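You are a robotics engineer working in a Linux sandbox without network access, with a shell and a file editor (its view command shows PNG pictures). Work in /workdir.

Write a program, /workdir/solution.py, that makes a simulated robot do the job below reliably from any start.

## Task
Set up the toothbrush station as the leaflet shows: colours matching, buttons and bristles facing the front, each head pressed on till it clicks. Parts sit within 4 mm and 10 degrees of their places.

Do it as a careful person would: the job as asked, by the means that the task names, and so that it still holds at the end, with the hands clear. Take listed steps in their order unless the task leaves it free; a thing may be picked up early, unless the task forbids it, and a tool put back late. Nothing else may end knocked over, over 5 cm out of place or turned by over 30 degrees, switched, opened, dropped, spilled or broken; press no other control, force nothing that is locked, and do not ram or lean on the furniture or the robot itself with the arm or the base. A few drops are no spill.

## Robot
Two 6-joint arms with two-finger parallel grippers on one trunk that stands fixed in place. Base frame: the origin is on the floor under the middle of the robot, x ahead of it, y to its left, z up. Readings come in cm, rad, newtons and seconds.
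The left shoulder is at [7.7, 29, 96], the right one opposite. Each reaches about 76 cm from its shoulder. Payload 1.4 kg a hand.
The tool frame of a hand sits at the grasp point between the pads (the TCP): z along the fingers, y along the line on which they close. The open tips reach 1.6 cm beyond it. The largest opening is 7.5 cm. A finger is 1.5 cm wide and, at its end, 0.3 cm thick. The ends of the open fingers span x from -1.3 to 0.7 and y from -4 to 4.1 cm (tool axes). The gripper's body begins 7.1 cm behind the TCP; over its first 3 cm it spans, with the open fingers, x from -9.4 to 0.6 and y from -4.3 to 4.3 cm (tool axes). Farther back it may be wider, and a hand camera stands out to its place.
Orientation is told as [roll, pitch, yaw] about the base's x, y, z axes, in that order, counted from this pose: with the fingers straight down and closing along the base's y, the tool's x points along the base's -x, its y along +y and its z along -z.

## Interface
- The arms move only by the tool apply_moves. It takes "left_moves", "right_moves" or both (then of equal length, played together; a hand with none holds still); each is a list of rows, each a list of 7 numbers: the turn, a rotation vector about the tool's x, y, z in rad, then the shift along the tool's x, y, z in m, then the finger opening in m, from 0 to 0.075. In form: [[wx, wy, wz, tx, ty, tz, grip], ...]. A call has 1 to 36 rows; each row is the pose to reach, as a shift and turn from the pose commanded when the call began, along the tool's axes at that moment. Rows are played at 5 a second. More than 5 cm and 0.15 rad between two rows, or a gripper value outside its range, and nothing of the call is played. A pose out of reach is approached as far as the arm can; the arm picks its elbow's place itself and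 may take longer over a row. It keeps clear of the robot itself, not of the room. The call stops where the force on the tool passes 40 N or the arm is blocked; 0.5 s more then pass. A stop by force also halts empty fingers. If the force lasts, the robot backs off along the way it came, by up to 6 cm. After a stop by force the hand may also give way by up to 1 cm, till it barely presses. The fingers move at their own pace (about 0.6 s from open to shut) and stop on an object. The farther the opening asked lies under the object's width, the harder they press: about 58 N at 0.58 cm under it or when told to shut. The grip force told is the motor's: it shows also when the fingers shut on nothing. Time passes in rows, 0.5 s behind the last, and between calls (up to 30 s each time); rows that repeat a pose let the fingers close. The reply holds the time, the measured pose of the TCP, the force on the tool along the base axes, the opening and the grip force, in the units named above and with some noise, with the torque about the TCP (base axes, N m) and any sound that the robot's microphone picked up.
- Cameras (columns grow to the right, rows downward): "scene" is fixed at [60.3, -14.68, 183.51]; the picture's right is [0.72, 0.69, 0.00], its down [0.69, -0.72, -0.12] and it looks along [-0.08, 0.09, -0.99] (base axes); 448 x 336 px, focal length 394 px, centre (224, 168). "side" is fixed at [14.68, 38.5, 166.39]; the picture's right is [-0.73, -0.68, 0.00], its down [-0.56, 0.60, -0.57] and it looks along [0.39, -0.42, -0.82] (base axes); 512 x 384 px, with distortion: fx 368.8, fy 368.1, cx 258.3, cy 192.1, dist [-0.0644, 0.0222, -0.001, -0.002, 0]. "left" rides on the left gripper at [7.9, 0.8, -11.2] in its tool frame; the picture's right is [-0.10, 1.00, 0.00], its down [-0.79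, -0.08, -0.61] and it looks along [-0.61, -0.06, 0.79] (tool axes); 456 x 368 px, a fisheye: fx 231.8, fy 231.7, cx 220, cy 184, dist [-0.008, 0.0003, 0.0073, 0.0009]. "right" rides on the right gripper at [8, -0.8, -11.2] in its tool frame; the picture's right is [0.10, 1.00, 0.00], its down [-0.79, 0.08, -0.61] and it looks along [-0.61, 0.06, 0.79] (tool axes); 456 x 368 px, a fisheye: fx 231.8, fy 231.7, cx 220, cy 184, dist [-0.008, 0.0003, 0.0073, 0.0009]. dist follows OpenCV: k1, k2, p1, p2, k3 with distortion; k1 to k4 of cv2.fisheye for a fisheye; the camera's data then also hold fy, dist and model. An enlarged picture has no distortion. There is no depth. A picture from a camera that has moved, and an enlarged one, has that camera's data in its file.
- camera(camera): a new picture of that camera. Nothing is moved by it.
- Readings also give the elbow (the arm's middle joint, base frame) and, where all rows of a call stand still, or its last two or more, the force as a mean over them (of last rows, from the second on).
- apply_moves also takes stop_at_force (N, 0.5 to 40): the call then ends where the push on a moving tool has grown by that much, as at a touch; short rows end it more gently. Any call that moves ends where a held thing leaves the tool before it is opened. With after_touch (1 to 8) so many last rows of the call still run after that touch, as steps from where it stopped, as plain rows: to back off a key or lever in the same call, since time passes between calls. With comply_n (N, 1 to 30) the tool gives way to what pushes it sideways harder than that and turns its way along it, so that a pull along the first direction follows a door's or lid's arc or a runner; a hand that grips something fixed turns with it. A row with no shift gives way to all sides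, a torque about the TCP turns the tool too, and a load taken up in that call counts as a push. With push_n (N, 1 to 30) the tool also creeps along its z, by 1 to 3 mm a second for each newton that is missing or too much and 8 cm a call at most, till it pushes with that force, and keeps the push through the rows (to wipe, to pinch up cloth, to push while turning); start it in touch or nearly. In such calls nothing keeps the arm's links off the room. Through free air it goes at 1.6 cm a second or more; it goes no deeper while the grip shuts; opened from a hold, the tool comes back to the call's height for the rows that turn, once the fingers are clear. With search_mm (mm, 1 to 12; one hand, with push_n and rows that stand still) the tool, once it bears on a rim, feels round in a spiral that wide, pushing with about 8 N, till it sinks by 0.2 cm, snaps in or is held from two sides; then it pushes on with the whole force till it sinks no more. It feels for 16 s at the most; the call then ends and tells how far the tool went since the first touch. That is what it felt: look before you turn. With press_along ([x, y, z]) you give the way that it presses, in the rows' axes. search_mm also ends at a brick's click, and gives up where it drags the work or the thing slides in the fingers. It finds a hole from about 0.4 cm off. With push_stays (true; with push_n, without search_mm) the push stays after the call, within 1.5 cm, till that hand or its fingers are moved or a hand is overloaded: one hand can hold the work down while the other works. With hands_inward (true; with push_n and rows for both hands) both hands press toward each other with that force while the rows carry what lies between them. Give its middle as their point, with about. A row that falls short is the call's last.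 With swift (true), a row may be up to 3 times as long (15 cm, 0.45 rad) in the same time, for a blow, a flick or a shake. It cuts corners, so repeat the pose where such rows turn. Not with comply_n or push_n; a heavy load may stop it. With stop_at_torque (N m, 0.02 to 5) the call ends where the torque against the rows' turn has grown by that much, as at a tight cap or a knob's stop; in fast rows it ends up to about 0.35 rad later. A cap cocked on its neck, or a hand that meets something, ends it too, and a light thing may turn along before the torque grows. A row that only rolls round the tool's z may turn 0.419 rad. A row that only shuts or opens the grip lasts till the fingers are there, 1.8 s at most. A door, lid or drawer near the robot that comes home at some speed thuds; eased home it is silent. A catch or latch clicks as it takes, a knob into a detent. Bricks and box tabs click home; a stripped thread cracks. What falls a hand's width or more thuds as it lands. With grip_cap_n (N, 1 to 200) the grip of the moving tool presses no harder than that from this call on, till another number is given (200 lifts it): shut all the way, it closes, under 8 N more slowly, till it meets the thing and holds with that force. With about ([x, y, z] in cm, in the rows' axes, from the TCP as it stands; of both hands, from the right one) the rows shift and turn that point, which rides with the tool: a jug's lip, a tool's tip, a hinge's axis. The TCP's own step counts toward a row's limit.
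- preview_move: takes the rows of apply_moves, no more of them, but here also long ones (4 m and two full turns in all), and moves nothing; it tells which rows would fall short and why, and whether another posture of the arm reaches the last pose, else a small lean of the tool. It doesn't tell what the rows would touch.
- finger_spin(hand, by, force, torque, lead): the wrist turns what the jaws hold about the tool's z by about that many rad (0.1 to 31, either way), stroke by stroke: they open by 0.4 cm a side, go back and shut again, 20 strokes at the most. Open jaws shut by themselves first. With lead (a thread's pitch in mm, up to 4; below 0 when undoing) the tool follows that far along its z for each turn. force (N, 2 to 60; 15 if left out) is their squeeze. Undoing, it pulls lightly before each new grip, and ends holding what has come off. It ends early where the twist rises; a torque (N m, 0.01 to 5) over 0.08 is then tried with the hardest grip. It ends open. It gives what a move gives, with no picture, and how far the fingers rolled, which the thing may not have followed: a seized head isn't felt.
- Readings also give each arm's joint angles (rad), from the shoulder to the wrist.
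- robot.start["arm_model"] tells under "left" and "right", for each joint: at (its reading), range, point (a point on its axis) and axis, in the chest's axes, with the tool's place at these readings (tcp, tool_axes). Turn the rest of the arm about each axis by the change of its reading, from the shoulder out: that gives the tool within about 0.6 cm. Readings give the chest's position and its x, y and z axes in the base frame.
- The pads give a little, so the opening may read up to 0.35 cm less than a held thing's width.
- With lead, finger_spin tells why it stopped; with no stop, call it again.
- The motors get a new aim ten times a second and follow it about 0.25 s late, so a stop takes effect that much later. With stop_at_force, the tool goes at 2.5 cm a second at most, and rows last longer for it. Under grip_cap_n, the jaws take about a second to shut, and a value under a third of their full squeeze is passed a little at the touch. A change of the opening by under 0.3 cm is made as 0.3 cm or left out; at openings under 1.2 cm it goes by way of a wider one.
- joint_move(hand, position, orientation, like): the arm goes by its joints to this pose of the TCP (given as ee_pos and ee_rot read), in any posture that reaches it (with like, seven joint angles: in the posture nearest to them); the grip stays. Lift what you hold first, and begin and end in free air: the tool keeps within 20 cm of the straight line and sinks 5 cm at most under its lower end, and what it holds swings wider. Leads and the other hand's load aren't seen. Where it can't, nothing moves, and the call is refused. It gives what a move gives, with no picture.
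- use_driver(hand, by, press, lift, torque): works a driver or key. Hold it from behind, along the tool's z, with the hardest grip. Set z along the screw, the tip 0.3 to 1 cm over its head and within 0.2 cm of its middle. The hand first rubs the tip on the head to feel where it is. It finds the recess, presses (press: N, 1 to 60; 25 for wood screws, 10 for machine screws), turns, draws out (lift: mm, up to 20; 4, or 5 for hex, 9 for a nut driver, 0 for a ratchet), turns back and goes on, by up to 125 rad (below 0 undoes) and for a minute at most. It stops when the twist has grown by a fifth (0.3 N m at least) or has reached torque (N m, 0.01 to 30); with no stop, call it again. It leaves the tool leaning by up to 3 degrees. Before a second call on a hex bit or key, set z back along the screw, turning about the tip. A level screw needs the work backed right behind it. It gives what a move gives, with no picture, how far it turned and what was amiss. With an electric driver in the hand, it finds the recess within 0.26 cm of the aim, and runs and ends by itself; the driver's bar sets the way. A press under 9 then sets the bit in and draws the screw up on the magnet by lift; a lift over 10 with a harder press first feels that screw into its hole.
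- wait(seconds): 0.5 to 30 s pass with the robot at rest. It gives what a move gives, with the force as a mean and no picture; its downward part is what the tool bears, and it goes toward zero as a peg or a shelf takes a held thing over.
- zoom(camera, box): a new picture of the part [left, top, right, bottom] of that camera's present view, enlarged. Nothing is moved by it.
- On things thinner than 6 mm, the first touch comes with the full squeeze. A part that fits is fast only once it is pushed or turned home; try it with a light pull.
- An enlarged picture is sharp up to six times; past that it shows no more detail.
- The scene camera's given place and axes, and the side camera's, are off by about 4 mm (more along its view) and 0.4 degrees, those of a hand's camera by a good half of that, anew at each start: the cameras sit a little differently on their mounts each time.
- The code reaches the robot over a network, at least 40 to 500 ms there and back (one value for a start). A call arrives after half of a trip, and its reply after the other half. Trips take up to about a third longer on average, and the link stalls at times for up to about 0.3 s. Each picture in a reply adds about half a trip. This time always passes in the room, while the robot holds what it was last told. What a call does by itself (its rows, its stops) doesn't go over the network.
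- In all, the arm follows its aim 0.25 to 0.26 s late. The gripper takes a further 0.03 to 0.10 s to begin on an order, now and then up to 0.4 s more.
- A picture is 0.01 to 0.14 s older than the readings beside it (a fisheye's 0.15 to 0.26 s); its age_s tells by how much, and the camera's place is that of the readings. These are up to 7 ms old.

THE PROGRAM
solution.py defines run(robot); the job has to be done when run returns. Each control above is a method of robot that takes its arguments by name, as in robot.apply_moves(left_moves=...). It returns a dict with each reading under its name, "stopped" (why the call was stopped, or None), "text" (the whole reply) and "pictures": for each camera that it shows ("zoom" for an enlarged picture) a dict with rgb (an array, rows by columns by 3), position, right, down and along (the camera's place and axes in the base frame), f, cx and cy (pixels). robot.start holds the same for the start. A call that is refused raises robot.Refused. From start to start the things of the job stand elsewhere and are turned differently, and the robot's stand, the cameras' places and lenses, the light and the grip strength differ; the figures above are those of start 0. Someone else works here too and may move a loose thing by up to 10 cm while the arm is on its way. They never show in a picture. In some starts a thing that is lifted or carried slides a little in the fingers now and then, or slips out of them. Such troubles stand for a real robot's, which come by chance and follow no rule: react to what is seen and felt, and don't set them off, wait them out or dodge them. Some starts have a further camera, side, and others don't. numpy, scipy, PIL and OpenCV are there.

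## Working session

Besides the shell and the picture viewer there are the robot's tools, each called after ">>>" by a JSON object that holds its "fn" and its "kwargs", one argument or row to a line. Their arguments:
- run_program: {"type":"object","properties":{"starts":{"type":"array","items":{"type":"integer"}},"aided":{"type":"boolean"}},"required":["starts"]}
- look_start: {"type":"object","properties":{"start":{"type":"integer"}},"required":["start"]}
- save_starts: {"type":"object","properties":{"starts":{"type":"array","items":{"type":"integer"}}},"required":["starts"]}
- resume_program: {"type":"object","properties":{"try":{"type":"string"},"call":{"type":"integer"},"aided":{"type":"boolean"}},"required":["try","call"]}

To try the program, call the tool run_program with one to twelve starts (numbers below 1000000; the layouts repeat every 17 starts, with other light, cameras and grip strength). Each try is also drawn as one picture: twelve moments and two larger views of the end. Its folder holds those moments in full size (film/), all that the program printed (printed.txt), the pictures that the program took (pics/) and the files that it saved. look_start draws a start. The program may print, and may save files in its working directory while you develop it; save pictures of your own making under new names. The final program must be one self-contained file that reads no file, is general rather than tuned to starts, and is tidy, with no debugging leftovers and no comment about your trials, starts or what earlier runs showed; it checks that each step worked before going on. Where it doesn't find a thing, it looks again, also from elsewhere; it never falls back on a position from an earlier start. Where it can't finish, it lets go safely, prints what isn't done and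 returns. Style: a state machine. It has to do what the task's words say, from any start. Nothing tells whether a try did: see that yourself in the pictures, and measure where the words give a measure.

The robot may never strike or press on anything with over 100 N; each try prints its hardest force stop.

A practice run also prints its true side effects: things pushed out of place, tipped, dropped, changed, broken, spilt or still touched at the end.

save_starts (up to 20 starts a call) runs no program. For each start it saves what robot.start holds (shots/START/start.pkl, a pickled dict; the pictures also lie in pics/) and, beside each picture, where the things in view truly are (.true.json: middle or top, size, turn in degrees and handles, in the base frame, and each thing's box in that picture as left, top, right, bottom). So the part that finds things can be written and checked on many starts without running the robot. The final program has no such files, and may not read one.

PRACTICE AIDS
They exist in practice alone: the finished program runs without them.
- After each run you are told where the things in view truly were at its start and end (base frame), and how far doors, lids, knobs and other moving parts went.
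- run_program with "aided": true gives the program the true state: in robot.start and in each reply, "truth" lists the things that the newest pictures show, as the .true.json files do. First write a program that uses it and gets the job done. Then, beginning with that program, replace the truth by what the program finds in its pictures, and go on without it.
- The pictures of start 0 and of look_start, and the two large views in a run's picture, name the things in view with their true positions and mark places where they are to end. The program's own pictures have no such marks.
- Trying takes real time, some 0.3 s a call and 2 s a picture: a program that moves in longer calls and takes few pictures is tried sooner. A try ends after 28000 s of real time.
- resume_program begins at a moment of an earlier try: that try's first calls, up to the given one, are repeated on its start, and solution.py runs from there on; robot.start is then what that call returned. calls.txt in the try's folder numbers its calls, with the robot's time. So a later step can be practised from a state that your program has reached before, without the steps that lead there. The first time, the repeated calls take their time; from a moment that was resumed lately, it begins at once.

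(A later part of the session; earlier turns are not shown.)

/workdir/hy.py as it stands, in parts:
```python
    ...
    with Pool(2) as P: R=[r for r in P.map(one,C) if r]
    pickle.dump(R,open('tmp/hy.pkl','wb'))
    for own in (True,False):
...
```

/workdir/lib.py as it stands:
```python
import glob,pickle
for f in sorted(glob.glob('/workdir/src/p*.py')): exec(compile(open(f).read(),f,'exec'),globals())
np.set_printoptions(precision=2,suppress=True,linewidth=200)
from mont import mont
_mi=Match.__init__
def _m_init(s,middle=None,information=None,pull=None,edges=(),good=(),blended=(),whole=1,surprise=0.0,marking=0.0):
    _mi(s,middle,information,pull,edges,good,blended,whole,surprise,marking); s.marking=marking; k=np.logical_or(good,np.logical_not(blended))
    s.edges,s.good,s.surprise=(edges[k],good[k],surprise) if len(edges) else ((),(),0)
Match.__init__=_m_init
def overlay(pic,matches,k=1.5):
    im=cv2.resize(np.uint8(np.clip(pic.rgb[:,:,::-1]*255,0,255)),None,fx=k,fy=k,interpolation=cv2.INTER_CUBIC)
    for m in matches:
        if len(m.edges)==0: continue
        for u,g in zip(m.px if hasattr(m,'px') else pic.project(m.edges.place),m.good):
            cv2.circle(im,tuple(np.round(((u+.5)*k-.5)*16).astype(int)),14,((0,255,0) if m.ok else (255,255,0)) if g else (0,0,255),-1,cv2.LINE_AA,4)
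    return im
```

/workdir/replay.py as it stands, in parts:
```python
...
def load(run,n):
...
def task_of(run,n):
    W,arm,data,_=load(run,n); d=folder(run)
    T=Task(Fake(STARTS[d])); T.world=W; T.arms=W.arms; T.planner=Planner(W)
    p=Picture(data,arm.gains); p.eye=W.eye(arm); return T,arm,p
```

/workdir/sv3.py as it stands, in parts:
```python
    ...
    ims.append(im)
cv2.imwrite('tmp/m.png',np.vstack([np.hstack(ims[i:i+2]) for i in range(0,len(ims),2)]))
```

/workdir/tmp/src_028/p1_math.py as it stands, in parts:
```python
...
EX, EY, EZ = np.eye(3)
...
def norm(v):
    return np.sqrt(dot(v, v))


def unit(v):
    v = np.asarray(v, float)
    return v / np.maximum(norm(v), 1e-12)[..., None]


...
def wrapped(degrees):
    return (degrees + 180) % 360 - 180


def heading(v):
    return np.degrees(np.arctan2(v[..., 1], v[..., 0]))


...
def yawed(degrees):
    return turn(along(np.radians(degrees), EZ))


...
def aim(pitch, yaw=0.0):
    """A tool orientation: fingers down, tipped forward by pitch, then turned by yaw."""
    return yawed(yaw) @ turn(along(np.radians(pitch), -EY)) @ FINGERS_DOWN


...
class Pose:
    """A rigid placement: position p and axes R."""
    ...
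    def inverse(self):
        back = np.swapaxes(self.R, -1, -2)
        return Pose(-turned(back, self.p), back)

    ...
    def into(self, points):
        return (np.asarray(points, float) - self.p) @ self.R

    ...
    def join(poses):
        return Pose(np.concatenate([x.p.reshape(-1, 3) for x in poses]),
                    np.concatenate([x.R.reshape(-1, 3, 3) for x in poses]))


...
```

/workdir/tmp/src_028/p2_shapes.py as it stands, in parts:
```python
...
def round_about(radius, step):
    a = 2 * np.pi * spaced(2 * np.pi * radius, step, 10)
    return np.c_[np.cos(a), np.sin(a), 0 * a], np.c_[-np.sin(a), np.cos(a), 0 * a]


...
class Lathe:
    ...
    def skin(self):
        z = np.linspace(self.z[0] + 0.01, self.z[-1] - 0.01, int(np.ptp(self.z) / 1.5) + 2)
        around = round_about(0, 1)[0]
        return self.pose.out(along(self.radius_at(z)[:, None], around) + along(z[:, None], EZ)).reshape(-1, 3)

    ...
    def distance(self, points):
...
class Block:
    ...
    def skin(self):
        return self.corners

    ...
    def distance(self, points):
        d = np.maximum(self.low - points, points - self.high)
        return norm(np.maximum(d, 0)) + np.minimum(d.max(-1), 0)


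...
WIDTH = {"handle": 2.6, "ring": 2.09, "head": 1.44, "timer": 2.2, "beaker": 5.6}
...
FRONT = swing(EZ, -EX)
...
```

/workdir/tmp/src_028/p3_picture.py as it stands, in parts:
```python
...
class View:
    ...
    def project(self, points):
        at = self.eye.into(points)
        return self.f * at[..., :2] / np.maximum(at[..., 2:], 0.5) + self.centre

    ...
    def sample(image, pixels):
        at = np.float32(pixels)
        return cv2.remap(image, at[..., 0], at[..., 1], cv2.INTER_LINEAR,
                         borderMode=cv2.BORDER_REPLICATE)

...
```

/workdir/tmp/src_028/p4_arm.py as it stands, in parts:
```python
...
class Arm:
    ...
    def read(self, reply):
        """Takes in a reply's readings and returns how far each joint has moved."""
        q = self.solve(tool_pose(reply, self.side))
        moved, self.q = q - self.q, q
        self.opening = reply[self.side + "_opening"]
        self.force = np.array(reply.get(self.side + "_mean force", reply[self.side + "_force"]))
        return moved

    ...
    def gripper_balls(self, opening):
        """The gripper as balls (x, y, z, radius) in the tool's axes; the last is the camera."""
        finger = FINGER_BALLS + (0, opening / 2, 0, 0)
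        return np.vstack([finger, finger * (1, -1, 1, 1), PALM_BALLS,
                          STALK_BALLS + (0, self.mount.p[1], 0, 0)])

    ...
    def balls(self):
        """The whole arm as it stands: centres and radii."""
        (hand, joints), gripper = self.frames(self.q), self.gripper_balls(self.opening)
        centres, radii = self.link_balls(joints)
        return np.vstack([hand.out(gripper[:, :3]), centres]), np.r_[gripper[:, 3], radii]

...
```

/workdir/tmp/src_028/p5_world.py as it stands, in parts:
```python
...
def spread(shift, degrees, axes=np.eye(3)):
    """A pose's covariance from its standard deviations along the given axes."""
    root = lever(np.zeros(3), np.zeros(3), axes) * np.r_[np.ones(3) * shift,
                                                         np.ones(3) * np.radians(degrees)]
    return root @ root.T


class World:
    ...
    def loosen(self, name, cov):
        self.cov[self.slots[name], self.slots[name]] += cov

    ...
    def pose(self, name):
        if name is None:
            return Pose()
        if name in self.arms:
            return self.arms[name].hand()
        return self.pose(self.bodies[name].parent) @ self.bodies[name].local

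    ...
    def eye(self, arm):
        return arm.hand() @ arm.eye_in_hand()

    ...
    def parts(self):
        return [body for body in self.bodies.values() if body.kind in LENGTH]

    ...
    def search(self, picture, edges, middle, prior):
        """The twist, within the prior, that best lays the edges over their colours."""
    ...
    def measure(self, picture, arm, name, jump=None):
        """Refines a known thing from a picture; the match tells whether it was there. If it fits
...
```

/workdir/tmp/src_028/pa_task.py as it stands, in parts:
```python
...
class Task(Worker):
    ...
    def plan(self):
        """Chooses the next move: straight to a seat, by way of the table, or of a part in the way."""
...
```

```bash
cd /workdir && cat > yw2.py <<'E'
import re,glob,sys,numpy as np,collections
rows=[]
for d in sorted(glob.glob('runs/%s_start*'%sys.argv[1])):
    st=None; plan=None
    try: L=open(d+'/log.txt').read().split('\n')
    except Exception: continue
    for l in L:
        if l.startswith('   plan'): plan=l.split()[1:6]; seq=[]
        if l.startswith('== '): st=l.split()[1]
        if l.startswith('v') and plan and plan[0].startswith('head') and st=='FETCH':
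            m=re.search(re.escape(plan[0])+r' d\[[^\]]*\] T\[([^\]]*)\] yaw (-?\d+)/(-?\d+) tilt (\d+)/(\d+)',l)
            if m: seq.append((int(m[2]),int(m[3]),int(m[5]),m[1]))
        if l.startswith('   held') and plan[0].startswith('head') and len(seq)==3 and seq[1][2]<10 and seq[2][2]<15:
            w=lambda a:(a+180)%360-180
            rows.append((int(plan[4][1:]),int(plan[3][1:]),w(seq[1][0]-seq[1][1]),w(seq[2][1]-seq[1][1]),w(seq[2][0]-seq[2][1]),d[5:]))
G=collections.defaultdict(list)
for r in rows: G[r[0]].append(r)
for y in sorted(G):
    print('yaw',y,' '.join('p%d:%d/%d/%d'%r[1:5] for r in sorted(G[y],key=lambda r:r[1])))
E
echo "pitch: err before / true spin / err after"; python3 yw2.py '02[0-8]'
```

```text
pitch: err before / true spin / err after
yaw -80 p25:-176/2/-176 p55:-2/4/-6
yaw -60 p55:-1/-1/0 p55:0/0/-3 p55:0/-2/-1
yaw -50 p50:-1/2/-4 p50:-1/0/4 p50:0/-1/1 p50:0/1/0 p50:0/-27/21
yaw -30 p55:-1/-6/3 p55:-1/1/-2
yaw -20 p20:-1/-2/-1 p20:0/-2/0 p30:0/-1/1 p30:0/0/2 p30:1/0/3 p30:1/0/2 p30:-1/-1/3 p30:-1/-1/-1 p30:0/-1/-2 p30:0/-1/0 p30:0/-2/4 p35:0/0/4 p55:-1/-1/-2 p55:0/0/0 p55:0/0/3 p55:0/-1/0 p55:0/-6/5 p55:0/0/0 p55:0/0/3
yaw -10 p15:0/1/-1 p15:0/7/-1 p15:0/1/-1 p25:0/1/1 p25:0/3/1 p25:0/1/-2 p25:0/0/1 p30:0/2/2 p30:0/0/3 p35:0/0/5 p35:0/1/-1 p35:-1/0/5 p35:-1/1/1 p35:0/1/5 p35:0/0/3 p35:-1/0/3 p35:0/2/8 p35:0/0/2 p35:-1/2/1 p35:0/0/4 p40:1/0/4 p40:0/0/4 p40:0/0/3 p40:0/1/-1 p40:0/0/5 p40:0/0/-1 p40:0/0/0 p40:0/2/-1 p40:0/0/5 p40:0/0/3 p45:0/1/0 p45:1/0/0 p45:0/-1/3 p45:0/1/1 p45:1/2/4 p45:0/0/2 p45:0/-1/3 p50:0/0/11 p50:0/1/5 p50:1/1/3 p55:-1/1/-1 p55:0/1/1 p55:0/0/4 p55:1/0/3 p55:0/1/-1 p55:0/0/5 p55:0/1/-1 p55:1/0/4
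yaw 0 p25:-1/1/-5 p25:0/0/2 p35:1/0/0 p35:0/0/5 p45:0/-1/6 p55:-1/0/7 p55:-1/0/6 p55:0/0/-1 p55:-1/0/0 p55:-1/0/-1 p55:0/0/6 p55:0/0/1 p60:0/-1/4
yaw 10 p10:0/-1/0 p25:0/-1/-2 p25:0/-1/-1 p25:0/0/-3 p25:0/-1/-1 p25:0/-1/-2 p30:0/-3/-2 p30:0/-1/-1 p30:0/0/-2 p30:-1/-1/-2 p35:0/0/-5 p35:0/-1/-2 p35:0/-3/-3 p35:-10/0/-15 p35:1/-1/-4 p35:0/0/-1 p35:1/0/-4 p40:-1/0/-4 p40:1/0/-3 p40:-2/0/-5 p40:1/-1/-3 p40:-1/0/-3 p40:-1/-1/1 p40:0/-1/0 p40:-1/0/-2 p40:1/-1/-2 p40:0/13/-13 p40:0/-1/-2 p45:1/0/-5 p45:1/0/-4 p50:-1/0/1
yaw 20 p30:1/1/0 p30:1/1/0 p30:0/2/1 p30:1/2/-1 p30:0/0/1 p30:-1/0/0 p30:1/0/0 p30:0/1/2 p35:0/0/0 p35:1/1/1 p35:0/2/-3 p35:1/0/-4 p40:0/0/-2 p40:0/0/1 p40:0/0/-1 p40:0/0/-6 p40:0/0/0 p40:0/0/-3
yaw 30 p20:1/1/2
yaw 50 p50:0/-1/-1 p50:1/-3/6 p50:0/0/1 p50:0/-1/0 p50:0/-2/-1
yaw 60 p55:0/3/-6 p55:0/2/-3
yaw 70 p55:-1/4/-5 p55:1/14/-14 p55:-1/0/-1 p55:0/1/-2 p55:-1/0/0 p55:0/1/-5 p55:-1/1/-2 p55:-1/6/-8
yaw 80 p55:0/2/-2
yaw 90 p70:3/0/0
```

```bash
cd /workdir && cat > yw3.py <<'E'
from replay import *
import re,sys
rows=[]
W,arm,_,_=load('28:77',109); head=[b for b in W.parts() if b.kind=='head'][0]
brush=head.solids[1].skin()
def prism(pts,opening):
    out=[]
    for side in(-1,1):
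        N=np.array([EX,EZ,[-0.8,0,0.6],-EZ,-side*EY,unit(np.array([0,side,0.24]))]); lim=np.array([0.7,1.6,1.6,7.1,-opening/2,opening/2+0.7])
        out.append((pts@N.T-lim).max(1))
    return np.min(out)
for d in sorted(glob.glob('runs/%s_start*'%sys.argv[1])):
    st=None; plan=None
    try: L=open(d+'/log.txt').read().split('\n')
    except Exception: continue
    for l in L:
        if l.startswith('   plan'): plan=l.split()[1:6]; seq=[]
        if l.startswith('== '): st=l.split()[1]
        if l.startswith('v') and plan and plan[0].startswith('head') and st=='FETCH':
            m=re.search(re.escape(plan[0])+r' d\[[^\]]*\] T\[([^\]]*)\] yaw (-?\d+)/(-?\d+) tilt (\d+)/(\d+)',l)
            if m: seq.append((int(m[2]),int(m[3]),int(m[5]),m[1]))
        if l.startswith('   held') and plan[0].startswith('head') and len(seq)==3 and seq[1][2]<10 and seq[2][2]<15:
            p=np.array(re.search(r'planned \[([^\]]*)\]',l)[1].split(),float); pitch,yaw=int(plan[3][1:]),int(plan[4][1:])
            G=Pose(p,aim(pitch,yaw)); balls=arm.gripper_balls(1.44)
            rows.append((prism(G.into(brush),1.3),(head.solids[1].distance(G.out(balls[:,:3]))-balls[:,3]).min(),p[2],pitch,yaw,wrapped(seq[2][1]-seq[1][1])))
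import collections; Gd=collections.defaultdict(list)
for r in rows: Gd[tuple(np.round(r[:5],2))].append(int(r[5]))
for k in sorted(Gd): print(np.array(k),Gd[k])
print(WIDTH)
E
python3 yw3.py '02[0-8]'
```

```text
[ -0.55  -0.41   2.94  25.   -80.  ] [2]
[-0.43 -0.03  2.56 20.   30.  ] [1]
[-0.3  -0.02  1.96 40.   20.  ] [0, 0, 0, 0, 0, 0]
[ -0.3   -0.02   2.52  30.   -20.  ] [-1, 0, 0, 0, -1, -1, -1, -1, -2]
[-0.3  -0.02  2.52 30.   20.  ] [1, 1, 2, 2, 0, 0, 0, 1]
[ -0.3   -0.02   2.96  20.   -20.  ] [-2, -2]
[ -0.3    0.06   1.99  35.   -20.  ] [0]
[-0.3   0.06  1.99 35.   20.  ] [0, 1, 2, 0]
[ -0.18   0.07   3.4   55.   -20.  ] [0, 0, 0]
[ -0.14  -0.01   2.58  15.   -10.  ] [1]
[ -0.14  -0.     2.34  55.   -10.  ] [1, 1]
[ -0.14   0.02   2.46  40.   -10.  ] [0, 0, 0, 1, 0, 0, 0, 2, 0, 0]
[-0.14  0.02  2.46 40.   10.  ] [0, 0, 0, -1, 0, -1, -1, 0, -1, 13, -1]
[ -0.14   0.02   2.89  35.   -10.  ] [1, 0, 0]
[-0.14  0.02  2.89 35.   10.  ] [0, -1, -3, 0, 0, 0]
[ -0.14   0.05   2.49  35.   -10.  ] [0, 0, 1, 1, 0, 2, 2, 0]
[-0.14  0.05  2.49 35.   10.  ] [-1]
[-0.14  0.05  2.59 10.   10.  ] [-1]
[ -0.14   0.06   2.74  55.   -10.  ] [1, 0, 0, 0, 1, 0]
[ -0.14   0.06   2.79  50.   -10.  ] [0, 1, 1]
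[-0.14  0.06  2.79 50.   10.  ] [0]
[ -0.14   0.07   2.98  15.   -10.  ] [7, 1]
[ -0.14   0.09   3.77  45.   -10.  ] [-1, -1]
[ -0.13  -0.03   3.18  50.   -50.  ] [2, 0, -1, 1, -27]
[-0.13 -0.03  3.18 50.   50.  ] [-1, -3, 0, -1, -2]
[-0.13  0.01  2.92 30.   10.  ] [-1]
[-0.13  0.01  3.4  55.   70.  ] [14, 1]
[ -0.13   0.02   2.94  25.   -10.  ] [3, 1]
[ -0.13   0.03   2.42  45.   -10.  ] [1, 0, 1, 2, 0]
[-0.13  0.03  2.42 45.   10.  ] [0, 0]
[ -0.13   0.06   2.54  25.   -10.  ] [1, 0]
[-0.13  0.06  2.54 25.   10.  ] [-1, -1, 0, -1, -1]
[ -0.13   0.09   2.52  30.   -10.  ] [2, 0]
[-0.13  0.09  2.52 30.   10.  ] [-3, -1, 0]
[-0.08 -0.01  3.4  55.   60.  ] [3, 2]
[ -0.08   0.11   3.    55.   -60.  ] [-1, 0, -2]
[ -0.07   0.03   3.4   55.   -30.  ] [-6, 1]
[ -0.05   0.06   3.    55.   -20.  ] [-1, -6, 0]
[-0.01  0.05  3.   55.   70.  ] [4, 6]
[  0.03   0.08   3.4   55.   -80.  ] [4]
[ 0.03  0.08  3.4  55.   80.  ] [2]
[ 0.05  0.06  2.94 25.    0.  ] [1]
[ 0.05  0.08  2.49 35.    0.  ] [0]
[ 0.05  0.1   2.54 25.    0.  ] [0]
[ 0.05  0.12  2.82 45.    0.  ] [-1]
[ 0.05  0.12  2.89 35.    0.  ] [0]
[ 0.05  0.14  2.34 55.    0.  ] [0, 0, 0, 0, 0, 0, 0]
[ 0.05  0.2   2.7  60.    0.  ] [-1]
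[  0.09   0.16   2.5   55.   -20.  ] [-1]
[ 0.15  0.17  2.5  55.   70.  ] [0, 1, 0, 1]
[ 0.49  0.41  2.61 70.   90.  ] [0]
{'handle': 2.6, 'ring': 2.09, 'head': 1.44, 'timer': 2.2, 'beaker': 5.6}
```

```bash
cd /workdir && grep -n "snap" runs/028_start77/log.txt | cut -c1-160 | head; awk '/PRESS #463/{f=1} f{print}' runs/028_start77/log.txt | grep -B2 "STOP" | grep "^  #" | cut -c1-150 | head -60
```

```text
  #471 t723 l n2 d0.95 g0.00  [46.22 10.16 93.1 ] F [-1.3 -1.1 24.9] op 1.24 58.2   
  #472 t724 l n2 d0.97 g0.00  [46.86  9.69 94.45] F [-1.6  0.6  6.9] op 1.24 58.2 STOP stopped in row 2 (left hand): the arm was blocked; the commande
  #504 t760 l n2 d1.24 g0.00  [46.02 10.24 93.05] F [-1.2  0.1 26.8] op 1.24 57.8  {'stops so far': 1} 
  #505 t762 l n2 d1.00 g0.00  [46.71  9.84 94.37] F [-2.1 -0.1  8.2] op 1.24 57.6 STOP stopped in row 2 (left hand): the arm was blocked; the commande
  #534 t794 l n2 d1.83 g0.00  [46.13 10.13 92.98] F [-1.   0.2 27.3] op 1.24 57.9  {'stops so far': 2} 
  #535 t795 l n2 d0.92 g0.00  [46.69  9.73 94.42] F [-1.5  0.9  7.3] op 1.24 57.8 STOP stopped in row 2 (left hand): the arm was blocked; the commande
  #568 t831 l n2 d1.07 g0.00  [46.16 10.28 92.9 ] F [-4.  -0.1 27.7] op 1.24 58.0  {'stops so far': 3} 
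  #569 t832 l n2 d0.92 g0.00  [46.73  9.75 94.35] F [-0.9  0.   8. ] op 1.24 58.0 STOP stopped in row 2 (left hand): the arm was blocked; the commande
  #603 t869 l n2 d1.76 g0.00  [46.09 10.17 92.93] F [-1.  -1.  29.7] op 1.24 57.6  {'stops so far': 4} 
  #604 t870 l n2 d1.11 g0.00  [46.88  9.8  94.37] F [-1.2  0.8  7.7] op 1.24 57.7 STOP stopped in row 2 (left hand): the arm was blocked; the commande
  #636 t907 l n2 d1.12 g0.00  [46.05 10.19 92.86] F [-2.1  0.3 32. ] op 1.24 58.2  {'stops so far': 5} 
  #637 t908 l n2 d1.05 g0.00  [46.81  9.79 94.31] F [-0.7  0.4  7.1] op 1.24 58.0 STOP stopped in row 2 (left hand): the arm was blocked; the commande
  #679 t955 l n2 d1.10 g0.00  [46.08 10.13 92.83] F [-2.9 -0.1 29.3] op 1.24 58.4  {'stops so far': 6} 
  #680 t956 l n2 d0.93 g0.00  [46.82  9.69 94.33] F [-0.7  0.4  7.2] op 1.27 58.0 STOP stopped in row 1 (left hand): the arm was blocked; the commande
  #717 t996 l n2 d1.82 g0.00  [45.88 10.22 92.89] F [-2.   0.6 28.3] op 1.24 58.3  {'stops so far': 7} 
  #718 t998 l n2 d1.10 g0.00  [46.7   9.86 94.34] F [-0.8  0.9  6.8] op 1.27 58.2 STOP stopped in row 2 (left hand): the arm was blocked; the commande
  #761 t1043 l n2 d1.06 g0.00  [45.8  10.23 92.8 ] F [-2.2 -1.  30.6] op 1.24 58.1  {'stops so far': 8} 
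  #762 t1044 l n2 d1.02 g0.00  [46.6   9.79 94.32] F [-1.   0.9  7. ] op 1.27 58.3 STOP stopped in row 1 (left hand): the arm was blocked; the command
  #800 t1085 l n2 d1.71 g0.00  [45.96 10.25 92.89] F [-4.2  0.7 27. ] op 1.24 57.7  {'stops so far': 9} 
  #801 t1086 l n2 d0.98 g0.00  [46.58  9.81 94.32] F [-1.   0.4  6.6] op 1.27 57.8 STOP stopped in row 2 (left hand): the arm was blocked; the command
  #837 t1125 l n2 d1.69 g0.00  [45.71 10.2  92.83] F [-0.2  0.3 29.8] op 1.24 58.2  {'stops so far': 10} 
  #838 t1126 l n2 d1.09 g0.00  [46.39  9.86 94.22] F [-0.7  0.9  7.2] op 1.27 58.1 STOP stopped in row 2 (left hand): the arm was blocked; the command
  #869 t1162 l n2 d1.67 g0.00  [45.83 10.3  92.79] F [-0.7  0.2 30.2] op 1.24 57.9  {'stops so far': 11} 
  #870 t1164 l n2 d1.10 g0.00  [46.54  9.81 94.26] F [0.4 1.2 7.3] op 1.27 57.9 STOP stopped in row 2 (left hand): the arm was blocked; the commanded 
  #900 t1198 l n2 d1.68 g0.00  [45.8  10.16 92.82] F [-1.4  0.  29. ] op 1.24 57.1  {'stops so far': 12} 
  #901 t1200 l n2 d1.18 g0.00  [46.65  9.91 94.24] F [-1.4 -0.3  7.4] op 1.27 58.2 STOP stopped in row 2 (left hand): the arm was blocked; the command
  #940 t1244 l n2 d1.74 g0.00  [45.79 10.18 92.87] F [-0.8  0.2 27.8] op 1.24 57.9  {'stops so far': 13} 
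  #941 t1246 l n2 d1.06 g0.00  [46.49  9.7  94.22] F [-0.6  0.6  7.7] op 1.27 58.4 STOP stopped in row 2 (left hand): the arm was blocked; the command
  #952 t1267 l n2 d0.23 g0.00  [38.62 -1.09 79.66] F [-10.4   7.7  39.2] op 1.03 57.4  {'stops so far': 14} 
  #953 t1268 l n2 d0.23 g0.00  [38.51 -1.2  79.8 ] F [-2.9  2.  17.1] op 1.03 58.0 STOP stopped in row 2 (left hand): the force on the tool passed its
  #956 t1273 r n4 d0.00 g3.29  [ 27.43 -43.32 104.9 ] F [ 0.3 -0.5  1.1] op 3.33 0.0  {'stops so far': '15, the hardest at 42 N'} 
  #957 t1277 l n21 d8.29 g0.00  [39.06 -2.44 84.97] F [-0.9  2.7  0. ] op 0.0 44.1 STOP stopped in row 5 (left hand): the held thing left the tool; th
```

```bash
cd /workdir && cat > sn.py <<'E'
import re,glob,sys,numpy as np
out=[]
for d in sorted(glob.glob('runs/%s_start*'%sys.argv[1])):
    try: L=open(d+'/log.txt').read().split('\n')
    except Exception: continue
    st=None; rec=None
    for l in L:
        if l.startswith('== '):
            st=l.split()[1]
            if st=='PRESS': rec=dict(d=d[5:],job=l.split()[3],F=[],snap=None); out.append(rec)
        elif st=='PRESS' and l.startswith('  #'):
            F=np.array(re.search(r'F \[([^\]]*)\]',l)[1].split(),float); rec['F'].append(F[2])
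            if 'snap' in l and rec['snap'] is None: rec['snap']=len(rec['F'])
        elif st=='RELEASE' and rec and l.startswith('v') and 'rel' not in rec:
            m=re.findall(r'(\S+) d\[[^\]]*\] T\[[^\]]*\] yaw (-?\d+)/(-?\d+)',l)
            if len(m)==2: rec['rel']=int(m[0][2])-int(m[1][2])
print(len(out),'no snap:',[(r['d'],r['job'],max(r['F']),r.get('rel')) for r in out if r['snap'] is None and r['d']!='028_start77'])
S=[r for r in out if r['snap']]
print('max F before snap',np.percentile([max(r['F'][:r['snap']]) for r in S],[0,10,50,90,100]),'steps',np.percentile([r['snap'] for r in S],[0,10,50,90,100]))
print(sorted([(abs(r['rel']),r['d'],max(r['F'][:r['snap']])) for r in S if 'rel' in r])[-10:])
E
python3 sn.py '0[12]?'
```

```text
170 no snap: [('018_start9', 'head-t', np.float64(19.7), None), ('018_start9', 'head-t', np.float64(23.9), None), ('018_start9', 'head-t', np.float64(30.2), None), ('018_start9', 'head-t', np.float64(27.3), None), ('018_start9', 'head-t', np.float64(20.2), None), ('018_start9', 'head-t', np.float64(25.0), None), ('018_start9', 'head-p', np.float64(26.9), None), ('021_start12', 'head-y', np.float64(35.6), 179)]
max F before snap [ 7.9   9.97 12.5  15.33 28.5 ] steps [ 3.  4.  4.  5. 12.]
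[(6, '027_start57', np.float64(13.0)), (6, '027_start59', np.float64(10.4)), (6, '027_start59', np.float64(11.2)), (6, '028_start71', np.float64(13.7)), (6, '028_start75', np.float64(12.8)), (6, '028_start78', np.float64(12.2)), (7, '020_start8', np.float64(12.1)), (7, '026_start7', np.float64(14.0)), (12, '028_start67', np.float64(12.0)), (16, '026_start7', np.float64(11.8))]
```

```bash
cd /workdir && cat > tt.py <<'E'
import pickle,sys,numpy as np
d=sys.argv[1]
for n in map(int,sys.argv[2:]):
    s=pickle.load(open(d+'/s%03d.pkl'%n,'rb')); T=s[4]; T=T['things'] if isinstance(T,dict) else T
    print(n,s[1],[(t['name'][:12],np.round(t['centre'],2).tolist(),t['yaw'],t['tilt']) for t in T if t['name'] in('brush head','toothbrush handle') and abs(t['centre'][1]-9.4)<2.5])
E
python3 tt.py runs/028_start77 113 114 115 116 117 119 121 123 125 127 129 133 139 145 155; grep -n "PRESS" -A14 runs/021_start12/log.txt | grep -v "   off" | cut -c1-200 | head -70
```

```text
113 453 [('toothbrush h', [47.7, 9.5, 84.3], -91.0, 0), ('brush head', [47.7, 9.5, 97.0], -111.0, 1)]
114 454 [('toothbrush h', [47.7, 9.5, 84.3], -91.0, 0), ('brush head', [47.7, 9.5, 97.0], -111.0, 1)]
115 479 [('toothbrush h', [47.1, 10.1, 86.9], -90.0, 3), ('brush head', [47.3, 9.8, 96.7], -111.0, 3)]
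116 480 [('toothbrush h', [47.1, 10.1, 86.9], -90.0, 3), ('brush head', [47.3, 9.8, 96.7], -111.0, 3)]
117 483 [('toothbrush h', [47.5, 9.7, 87.0], -91.0, 1), ('brush head', [47.4, 9.6, 96.8], -112.0, 1)]
119 512 [('toothbrush h', [47.4, 9.9, 87.0], -91.0, 2), ('brush head', [47.4, 9.7, 96.8], -112.0, 2)]
121 542 [('toothbrush h', [47.3, 9.9, 86.9], -91.0, 2), ('brush head', [47.3, 9.7, 96.7], -113.0, 2)]
123 546 [('toothbrush h', [47.7, 9.8, 87.0], -91.0, 1), ('brush head', [47.5, 9.7, 96.8], -113.0, 1)]
125 576 [('toothbrush h', [47.4, 9.9, 87.1], -90.0, 2), ('brush head', [47.4, 9.8, 96.9], -113.0, 2)]
127 612 [('toothbrush h', [47.8, 9.9, 87.4], -90.0, 1), ('brush head', [47.6, 9.8, 97.3], -114.0, 1)]
129 645 [('toothbrush h', [47.7, 9.9, 87.4], -90.0, 1), ('brush head', [47.5, 9.7, 97.2], -114.0, 1)]
133 687 [('toothbrush h', [47.4, 9.8, 86.9], -90.0, 1), ('brush head', [47.4, 9.7, 96.8], -114.0, 2)]
139 725 [('toothbrush h', [47.2, 9.9, 87.0], -90.0, 1), ('brush head', [47.2, 9.8, 96.8], -115.0, 1)]
145 769 [('toothbrush h', [47.0, 9.7, 86.9], -91.0, 2), ('brush head', [47.1, 9.7, 96.7], -115.0, 2)]
155 909 [('toothbrush h', [47.3, 10.0, 87.5], -91.0, 1), ('brush head', [47.3, 9.8, 97.3], -115.0, 2)]
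787:== PRESS #517 head-t cpu202 real1441
788-  #518 t1179 l n2 d1.91 g0.00  [46.81 14.39 95.02] F [ 0.4 -0.9  4. ] op 1.28 60.1   
790-  #519 t1180 l n2 d1.24 g0.00  [46.46 14.48 94.32] F [-1.3  0.2  4.2] op 1.28 60.0   
792-  #520 t1182 l n2 d1.91 g0.00  [46.79 14.36 93.96] F [-0.8 -0.7 10. ] op 1.28 60.2   
794-  #521 t1183 l n2 d1.92 g0.00  [46.62 14.27 93.25] F [ 0.2  0.3 12.9] op 1.28 59.6  {'heard': 'snap'} 
796-  #522 t1185 l n2 d1.57 g0.00  [46.85 14.18 93.37] F [ 0.2  0.4 10.6] op 1.28 59.6   
798-  #523 t1186 l n2 d1.05 g0.00  [46.95 14.29 93.51] F [-0.7 -0.4  8.6] op 1.28 59.7   
800-  #524 t1188 l n2 d1.69 g0.00  [46.98 14.18 93.66] F [-0.4  0.5  4.1] op 1.28 59.9   
--
909:== PRESS #589 head-p cpu217 real1569
910-  #590 t1330 r n2 d1.69 g0.00  [46.91  9.54 94.53] F [-0.7 -2.2  4.1] op 1.3 59.9   
912-  #591 t1332 r n2 d0.75 g0.00  [46.73  9.28 93.96] F [-0.4 -0.3  5.1] op 1.3 59.9   
914-  #592 t1333 r n2 d1.38 g0.00  [47.04  9.5  93.56] F [-0.9 -2.   8.7] op 1.3 60.1   
916-  #593 t1335 r n2 d1.83 g0.00  [46.63  9.17 93.01] F [ 1.1  1.2 13.7] op 1.3 60.0  {'heard': 'snap'} 
918-  #594 t1336 r n2 d1.87 g0.00  [46.99  9.57 93.13] F [-0.4  1.7 10.8] op 1.3 60.1   
920-  #595 t1337 r n2 d1.10 g0.00  [47.06  9.39 93.25] F [-1.2 -1.7  3.3] op 1.3 60.1   
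922-  #596 t1339 r n2 d1.11 g0.00  [47.1   9.53 93.35] F [-0.8  0.5  3.5] op 1.3 60.0   
--
1006:== PRESS #647 head-y cpu228 real1672
1007-  #648 t1446 r n2 d1.49 g0.00  [47.35  4.24 94.89] F [-2.5 -0.7  3.6] op 1.31 60.0   
1009-  #649 t1447 r n2 d0.62 g0.00  [47.62  4.04 94.36] F [2.2 0.7 7.2] op 1.31 59.9   
1011-  #650 t1449 r n2 d1.12 g0.00  [47.48  4.33 94.01] F [ 2.2 -0.1  9.8] op 1.31 60.1   
1013-  #651 t1450 r n2 d1.80 g0.00  [47.27  3.99 93.4 ] F [-2.6  0.3  8.4] op 1.31 60.1   
1015-  #652 t1452 r n2 d0.75 g0.00  [47.44  4.2  93.35] F [-0.4  0.7 15. ] op 1.31 60.2   
1017-  #653 t1453 r n2 d1.95 g0.00  [47.34  4.06 93.06] F [-1.6  0.4 19.7] op 1.31 59.8   
1019-  #654 t1454 r n2 d0.72 g0.00  [47.21  4.22 92.9 ] F [-1.7 -1.3 22.9] op 1.31 59.5   
```

```bash
cd /workdir && cat > hy2.py <<'E'
from replay import *
R=pickle.load(open('tmp/hy.pkl','rb')); R=[r for r in R if r[1]]
seen=set(); tiles=[]
R.sort(key=lambda r:-abs(r[2][3][0]))
for c,own,res in R:
    run,n,plan,truth=c
    if (run,plan[0]) in seen: continue
    seen.add((run,plan[0])); T,arm,p=task_of(run,n); W=T.world; b=[b for b in W.parts() if b.parent in W.arms][0]
    u=p.project(W.pose(b.name).out(np.array([[-0.4,0,6.6]])))[0]; s=int(1.8*p.f/norm(W.pose(b.name).out(np.array([0,0,6.6]))-p.eye.p))
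    im=cv2.getRectSubPix(np.uint8(np.clip(p.rgb[:,:,::-1]*255,0,255)),(2*s,2*s),(float(u[0]),float(u[1]))); im=cv2.resize(im,(200,200),interpolation=cv2.INTER_CUBIC)
    cv2.putText(im,'%s %s %s t%d e%.0f'%(run,plan[3],plan[4],truth,res[3][0]),(2,12),0,0.42,(0,0,255),1); tiles.append(im)
    if len(tiles)==30: break
cv2.imwrite('tmp/m.png',np.vstack([np.hstack(tiles[i:i+6]) for i in range(0,30,6)]))
E
python3 hy2.py
```

```text
(no output)
```

View /workdir/tmp/m.png

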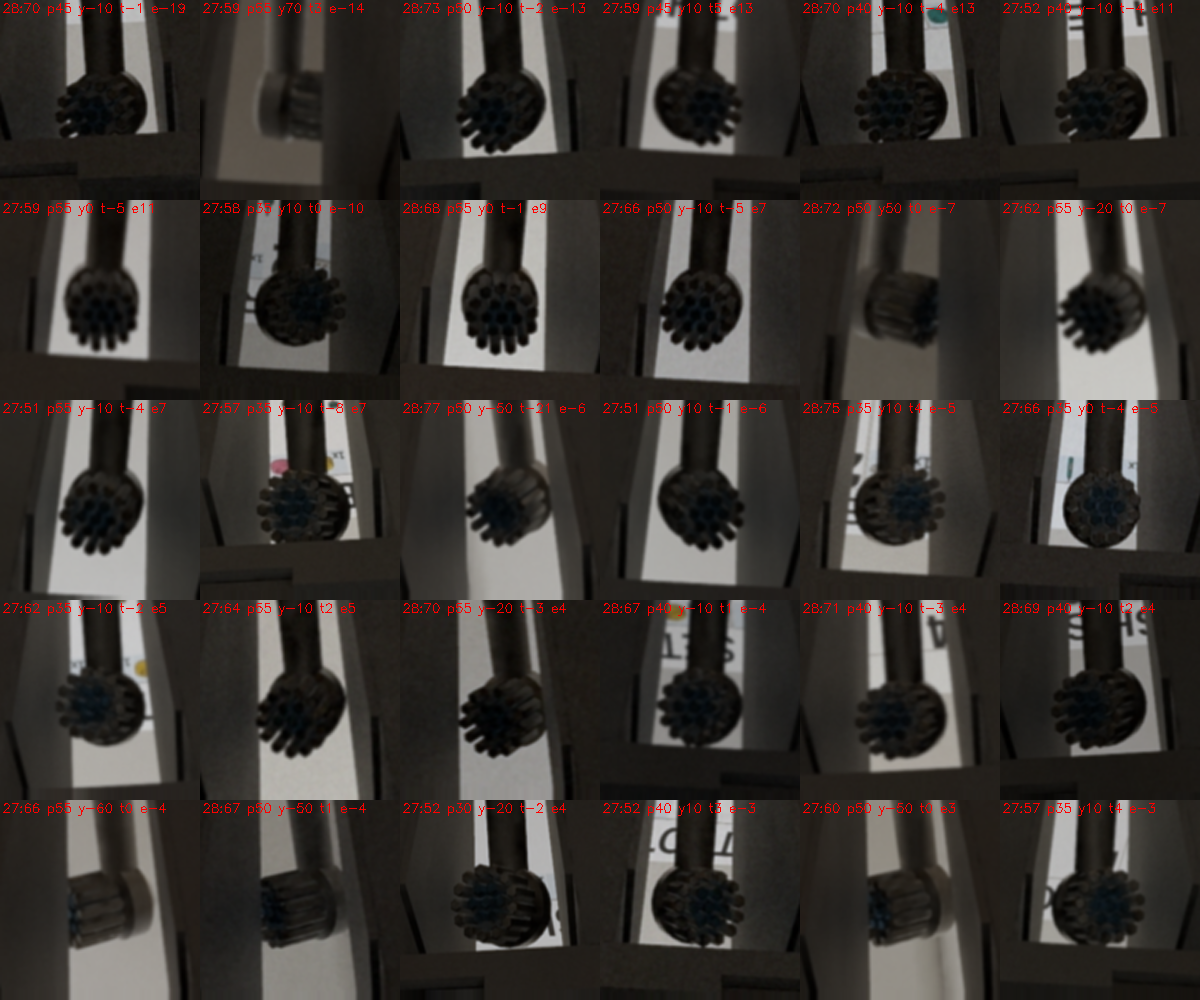

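```bash
cd /workdir && cat src/p3_picture.py | sed -n 1,110p
```

```text
# ------------------------------------------------------------------ pictures

# hue (degrees), its leeway, and the saturation from which the colour counts at all and fully
HUES = {"teal": (177, 18, 0.17, 0.34), "pink": (343, 16, 0.14, 0.27), "yellow": (47, 10, 0.26, 0.42),
        "purple": (272, 20, 0.20, 0.35), "blue": (208, 13, 0.14, 0.25),
        "tuft": (205, 20, 0.12, 0.30), "wood": (33, 8, 0.18, 0.32)}


def white_balance(rgb):
    """The gains that turn the brightest pale parts of a picture grey."""
    pixels = cv2.blur(np.float32(rgb), (5, 5)).reshape(-1, 3)
    pixels = pixels[(pixels.min(1) > 0.7 * pixels.max(1)) & (pixels.max(1) < 250)]
    if len(pixels) < 500:
        return np.ones(3)
    white = pixels[np.argsort(-pixels.min(1))[:max(len(pixels) // 25, 200)]].mean(0)
    return white.mean() / white


def camera_pose(data):
    axes = np.array([data["right"], data["down"], data["along"]]).T
    return Pose(data["position"], Rotation.from_matrix(axes).as_matrix())


class View:
    """The geometry of an undistorted picture."""

    def __init__(self, f, centre, size, eye):
        self.f, self.centre, self.size, self.eye = f, centre, size, eye

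    def project(self, points):
        at = self.eye.into(points)
        return self.f * at[..., :2] / np.maximum(at[..., 2:], 0.5) + self.centre

    def quick_pixels(self, points):
        """As project, for a large float32 array of rows by columns by 3."""
        at = cv2.transform(points, np.c_[self.eye.R.T, -self.eye.p @ self.eye.R])
        return at[..., :2] * (np.float32(self.f) / np.maximum(at[..., 2:], np.float32(0.5))) + np.float32(self.centre)

    def rays(self, pixels):
        flat = (np.asarray(pixels, float) - self.centre) / self.f
        return unit(np.concatenate([flat, np.ones_like(flat[..., :1])], -1) @ self.eye.R.T)

    def on_level(self, pixels, z):
        way = self.rays(pixels)
        return self.eye.p + way * (z - self.eye.p[2]) / np.minimum(way[..., 2:], -1e-3)

    def shows(self, points, border=4):
        at = self.project(points)
        return ((at > border) & (at < self.size - 1 - border)).all(-1) & (
            self.eye.into(points)[..., 2] > 1)

    @staticmethod
    def sample(image, pixels):
        at = np.float32(pixels)
        return cv2.remap(image, at[..., 0], at[..., 1], cv2.INTER_LINEAR,
                         borderMode=cv2.BORDER_REPLICATE)

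    def across(self, edges):
        """For each edge point: its pixel, the unit step outward across the edge in the picture,
        and how many pixels it moves that way for a cm along each axis."""
        at = self.project(edges.place)
        along = unit(self.project(edges.place + 0.01 * edges.tangent) - at)
        normal = np.c_[-along[:, 1], along[:, 0]]
        rate = np.stack([((self.project(edges.place + 0.01 * e) - at) * normal).sum(1) / 0.01
                         for e in np.eye(3)], 1)
        side = np.where((rate * edges.outward).sum(1) < 0, -1, 1)[:, None]
        return at, normal * side, rate * side


class Picture(View):
    """An undistorted picture, with a map of how well each pixel matches each colour."""

    def __init__(self, data, gains=1.0):
        super().__init__(data["f"], np.array([data["cx"], data["cy"]]) - 0.5,
                         np.array(data["rgb"].shape[1::-1]), camera_pose(data))
        self.rgb = cv2.GaussianBlur(np.float32(data["rgb"] / 255 * gains), (0, 0), 0.7)
        self.light = cv2.GaussianBlur(np.float32(data["rgb"] / 255 * gains) ** 2.2, (0, 0), 0.7)
        self.hue, self.saturation, self.value = cv2.split(cv2.cvtColor(self.rgb, cv2.COLOR_RGB2HSV))
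        self.maps = {}
        self.grain = np.median(norm(self.rgb[::4, 1:] - self.rgb[::4, :-1]))

    def edge_distances(self):
        """For each of eight directions: how far each pixel is from an edge that faces that way."""
        smooth = cv2.GaussianBlur(self.rgb, (0, 0), 1.0)
        slopes = np.stack([cv2.Sobel(smooth, cv2.CV_32F, k, 1 - k) for k in (1, 0)], -1)
        dx, dy = np.take_along_axis(slopes, dot(slopes, slopes).argmax(2)[..., None, None], 2)[:, :, 0].T
        least = 1000 * max(0.025, 6 * self.grain)
        edges = cv2.Canny(np.int16(1000 * dx.T), np.int16(1000 * dy.T), least, 1.6 * least, L2gradient=True)
        facing = np.degrees(2 * np.arctan2(dy.T, dx.T))
        return np.stack([cv2.distanceTransform(np.uint8((edges == 0) | (abs(wrapped(facing - 45 * k)) > 42)),
                                               cv2.DIST_L2, 3) for k in range(8)])

    def edge_distance(self, pixels, normals):
        facing = np.round(heading(normals) / 22.5).astype(int) % 8
        x, y = np.moveaxis(np.int32(np.clip(pixels + 0.5, 0, self.size - 1)), -1, 0)
        return self.edge_distances[facing, y, x]

    def match(self, colour):
        if colour not in self.maps:
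            if colour in HUES:
                hue, leeway, low, high = HUES[colour]
                found = (ramp(abs(wrapped(self.hue - hue)), 1.6 * leeway, leeway)
                         * ramp(self.saturation, low, high) * ramp(self.value, 0.05, 0.12))
                if colour in ("yellow", "wood"):
                    yellowish = ramp(self.hue + 22 * self.saturation, 47, 52)
                    found *= yellowish if colour == "yellow" else 1 - yellowish
            elif colour == "board":
                found = 1 - self.match("wood")
```

```bash
cd /workdir && cat > hy3.py <<'E'
from replay import *
from multiprocessing import Pool
R=pickle.load(open('tmp/hy.pkl','rb')); R=[r for r in R if r[1]]
SP=np.arange(-45,46,3)
def one(r):
    c,own,res=r; run,n,plan,truth=c
    T,arm,p=task_of(run,n); W=T.world; b=[b for b in W.parts() if b.parent in W.arms][0]
    W.loosen(b.name,spread(0,[0,0,0.01],b.local.R))
    m=T.measure(arm,p,[b.name])[0]
    yaw=lambda: wrapped(heading((W.pose('station').inverse()@W.pose(b.name)).R[:,0])-truth)
    b.local=b.local@Pose(R=yawed(-yaw())); pose=W.pose(b.name)
    rgb=cv2.GaussianBlur(p.rgb,(0,0),1.5); blue=(rgb[...,2]-rgb[...,0])/(rgb.sum(2)+0.06)
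    ring=lambda r: r*round_about(1,0.3)[0]
    def score(img):
        out=[]
        for s in SP:
            P=pose@Pose(R=yawed(s))@Pose([0,0,6.68],FRONT)
            inner=P.out(np.vstack([ring(0.12),ring(0.25),ring(0.33)])+1.1*EZ); outer=P.out(ring(0.55)+1.1*EZ)
            out.append(p.sample(img,p.project(inner)[:,None]).mean()-0.7*p.sample(img,p.project(outer)[:,None]).mean())
        return np.array(out)
    s=score(np.float32(blue))
    return run,n,plan[3:5],SP[s.argmax()],s.max(),s[SP==0][0],s[abs(SP)==24].max()
with Pool(2) as P: O=P.map(one,R)
for o in sorted(O,key=lambda o:-abs(o[3]))[:25]: print(o[:4],np.round(o[4:],3))
e=np.array([o[3] for o in O]); print(np.percentile(abs(e),[50,75,90,100]), np.percentile([o[4] for o in O],[0,10,50,90]))
for y in sorted(set(o[2][1] for o in O)): print(y,[int(o[3]) for o in O if o[2][1]==y])
E
time python3 hy3.py
```

```text
('27:59', 118, ['p55', 'y70'], np.int64(42)) [-0.01 -0.02 -0.01]
('27:60', 94, ['p50', 'y-50'], np.int64(-6)) [0.08 0.06 0.02]
('27:60', 112, ['p20', 'y30'], np.int64(6)) [0.16 0.14 0.03]
('27:62', 117, ['p55', 'y-20'], np.int64(-6)) [0.06 0.06 0.  ]
('27:66', 145, ['p50', 'y-10'], np.int64(-6)) [ 0.09  0.08 -0.01]
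('28:67', 97, ['p40', 'y-10'], np.int64(-6)) [0.11 0.1  0.01]
('28:70', 121, ['p55', 'y-20'], np.int64(-6)) [0.06 0.06 0.  ]
('27:51', 99, ['p50', 'y10'], np.int64(3)) [ 0.1   0.1  -0.01]
('27:51', 107, ['p55', 'y-10'], np.int64(-3)) [ 0.09  0.09 -0.01]
('27:51', 117, ['p35', 'y-10'], np.int64(-3)) [ 0.13  0.12 -0.01]
('27:52', 118, ['p40', 'y10'], np.int64(3)) [ 0.12  0.12 -0.03]
('27:53', 94, ['p40', 'y-10'], np.int64(-3)) [ 0.08  0.08 -0.01]
('27:53', 104, ['p45', 'y-10'], np.int64(-3)) [ 0.09  0.08 -0.01]
('27:53', 112, ['p55', 'y-20'], np.int64(-3)) [ 0.09  0.09 -0.01]
('27:56', 99, ['p20', 'y-20'], np.int64(-3)) [0.18 0.17 0.01]
('27:56', 109, ['p30', 'y-10'], np.int64(-3)) [ 0.15  0.15 -0.01]
('27:56', 119, ['p45', 'y-10'], np.int64(-3)) [ 0.09  0.09 -0.02]
('27:57', 94, ['p30', 'y-20'], np.int64(-3)) [0.14 0.14 0.  ]
('27:57', 104, ['p35', 'y-10'], np.int64(-3)) [ 0.12  0.12 -0.01]
('27:57', 114, ['p35', 'y10'], np.int64(3)) [ 0.14  0.14 -0.02]
('27:58', 96, ['p40', 'y20'], np.int64(3)) [ 0.09  0.09 -0.01]
('27:58', 106, ['p35', 'y10'], np.int64(3)) [ 0.12  0.11 -0.03]
('27:59', 130, ['p55', 'y0'], np.int64(-3)) [ 0.06  0.06 -0.  ]
('27:62', 107, ['p35', 'y-10'], np.int64(-3)) [ 0.12  0.12 -0.01]
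('27:64', 97, ['p30', 'y-20'], np.int64(-3)) [ 0.15  0.15 -0.  ]
[ 3.   3.   4.2 42. ] [-0.01  0.06  0.11  0.15]
y-10 [-3, -3, 0, -3, -3, -3, -3, -3, -3, 0, -3, -6, -6, 0, -3, -3, 0, -3, 0, -3, 0, 0, -3, -3]
y-20 [0, -3, -3, -3, -6, -3, -3, -6, -3, -3]
y-30 [0]
y-50 [-6, -3, -3]
y-60 [-3]
y0 [-3, 0, -3, -3]
y10 [3, 3, 3, 3, 0, 0, 0, 0, 0, 3, 3, 3, 0]
y20 [3, 3, 3, 3, 3]
y30 [6]
y50 [0, 0]
y60 [3]
y70 [42, 0]
real	1m8.153s
user	2m10.538s
sys	0m0.946s
```

```bash
cd /workdir && cat slid.py; cat slides.py | head -40; grep -n "def round_about" -A8 src/p2_shapes.py; grep -n "FRONT" src/*.py | head -4; sed -n 1,75p src/p1_math.py
```

```text
import glob,re,sys,numpy as np
tot=0
for d in sorted(glob.glob('/workdir/runs/0[0-9][0-9]_*')):
    if int(d.split('/')[-1][:3])<int(sys.argv[1]): continue
    try: L=open(d+'/log.txt').read().split('\n')
    except: continue
    st='';job='';held=False
    for i,l in enumerate(L):
        if l.startswith('== '):
            st=l.split()[1]; held=st in('ALIGN',)or st=='STAGE'
            if st!='PLAN' and len(l.split())>3: job=l.split()[3]
        if st=='FETCH' and 'g0.00' in l and 'grip_cap' in l: held=True
        if held and l.startswith('v'):
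            m=re.search(r'\*%s:([\d.]+)/(\d+)/(\d+)'%job,l); e=re.search(r' %s d\[([^\]]*)\] (T\[([^\]]*)\] yaw (\S+) tilt (\d+)/(\d+))?'%job,l)
            if not m or not e: continue
            tot+=1; dd=np.array(e.group(1).split(),float); T=np.array((e.group(3) or '0 0 0').split(),float); tl=abs(int(e.group(5) or 0)-int(e.group(6) or 0))
            if np.linalg.norm(dd)>6 or np.linalg.norm(T)>9 or tl>6: print(d.split('/')[-1],st,l[:4],m.group(0),e.group(0))
print(tot)
from lib import *
import sys
for d in sorted(glob.glob('/workdir/runs/0[12][0-9]_*')):
    if int(d.split('/')[-1][:3])<19: continue
    prev={}
    for f in sorted(glob.glob(d+'/s[0-9]*.pkl')):
        side,call,data,snap,truth=pickle.load(open(f,'rb'))
        now={}
        for name,kind,colour,parent,p,R,sure in snap['bodies']:
            if parent in('left','right'):
                P=Pose(p,R); now[name]=P
                if name in prev:
                    A=prev[name]
                    # point of the part that was at the TCP line
                    pt=A.into(np.zeros(3)); pt[:2]=0
                    dd=P.out(pt)-A.out(pt); w=np.degrees(turn_of(P.R@A.R.T))
                    if norm(dd)>0.25 or abs(w[1])>4: print(d.split('/')[-1],f[-7:-4],name[:22],'depth %.2f'%A.out(pt)[2],'d',10*dd,'w',w)
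        prev=now
40:def round_about(radius, step):
41-    a = 2 * np.pi * spaced(2 * np.pi * radius, step, 10)
42-    return np.c_[np.cos(a), np.sin(a), 0 * a], np.c_[-np.sin(a), np.cos(a), 0 * a]
43-
44-
45-def from_above(points, eye):
46-    return unit(eye - points)[:, 2] > 0.13
47-
48-
src/p2_shapes.py:211:FRONT = swing(EZ, -EX)
src/p2_shapes.py:221:        button = disc_edge(Pose([-1.34, 0, 8.82], FRONT), 0.46, "white", step / 2, inward=True)
src/p2_shapes.py:239:        return disc_edge(Pose([-1.1, 0, 6.68], FRONT), 0.4, "tuft", step / 2)
src/p2_shapes.py:243:                   (1.13, 0.6, None), (1.13, 0, None)], Pose([0, 0, 6.68], FRONT)),
import enum
import functools
import itertools

import cv2
import numpy as np
from scipy import ndimage
from scipy.spatial import KDTree
from scipy.spatial.transform import Rotation

EX, EY, EZ = np.eye(3)
FINGERS_DOWN = np.diag([-1.0, 1.0, -1.0])
SKEWS = np.cross(np.eye(3), np.eye(3)[:, None]).reshape(3, 9)


# ------------------------------------------------------------------ geometry
# Lengths are in cm. Vectors, rotations and poses may come singly or in arrays.

def dot(a, b):
    return (a * b).sum(-1)


def norm(v):
    return np.sqrt(dot(v, v))


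def unit(v):
    v = np.asarray(v, float)
    return v / np.maximum(norm(v), 1e-12)[..., None]


def cross(a, b):
    return a[..., [1, 2, 0]] * b[..., [2, 0, 1]] - a[..., [2, 0, 1]] * b[..., [1, 2, 0]]


def along(amount, direction):
    return np.asarray(amount, float)[..., None] * direction


def square_to(v, axis):
    return v - along(dot(v, axis), axis)


def ramp(x, low, high):
    return np.clip((x - low) / (high - low), 0, 1)


def wrapped(degrees):
    return (degrees + 180) % 360 - 180


def heading(v):
    return np.degrees(np.arctan2(v[..., 1], v[..., 0]))


def angle_between(a, b):
    return np.degrees(np.arccos(np.clip(dot(unit(a), unit(b)), -1, 1)))


def angle_about(axis, a, b):
    """The angle (rad) of the turn about an axis that lines a up with b."""
    return np.arctan2(dot(cross(a, b), axis), dot(square_to(a, axis), b))


def skew(v):
    return (v @ SKEWS).reshape(v.shape[:-1] + (3, 3))


def turn(w):
    """The rotation matrix of a rotation vector."""
    angle, k = np.maximum(norm(w), 1e-9)[..., None, None], skew(w)
    return np.eye(3) + np.sin(angle) / angle * k + 2 * (np.sin(angle / 2) / angle) ** 2 * k @ k


def turn_of(R):
```

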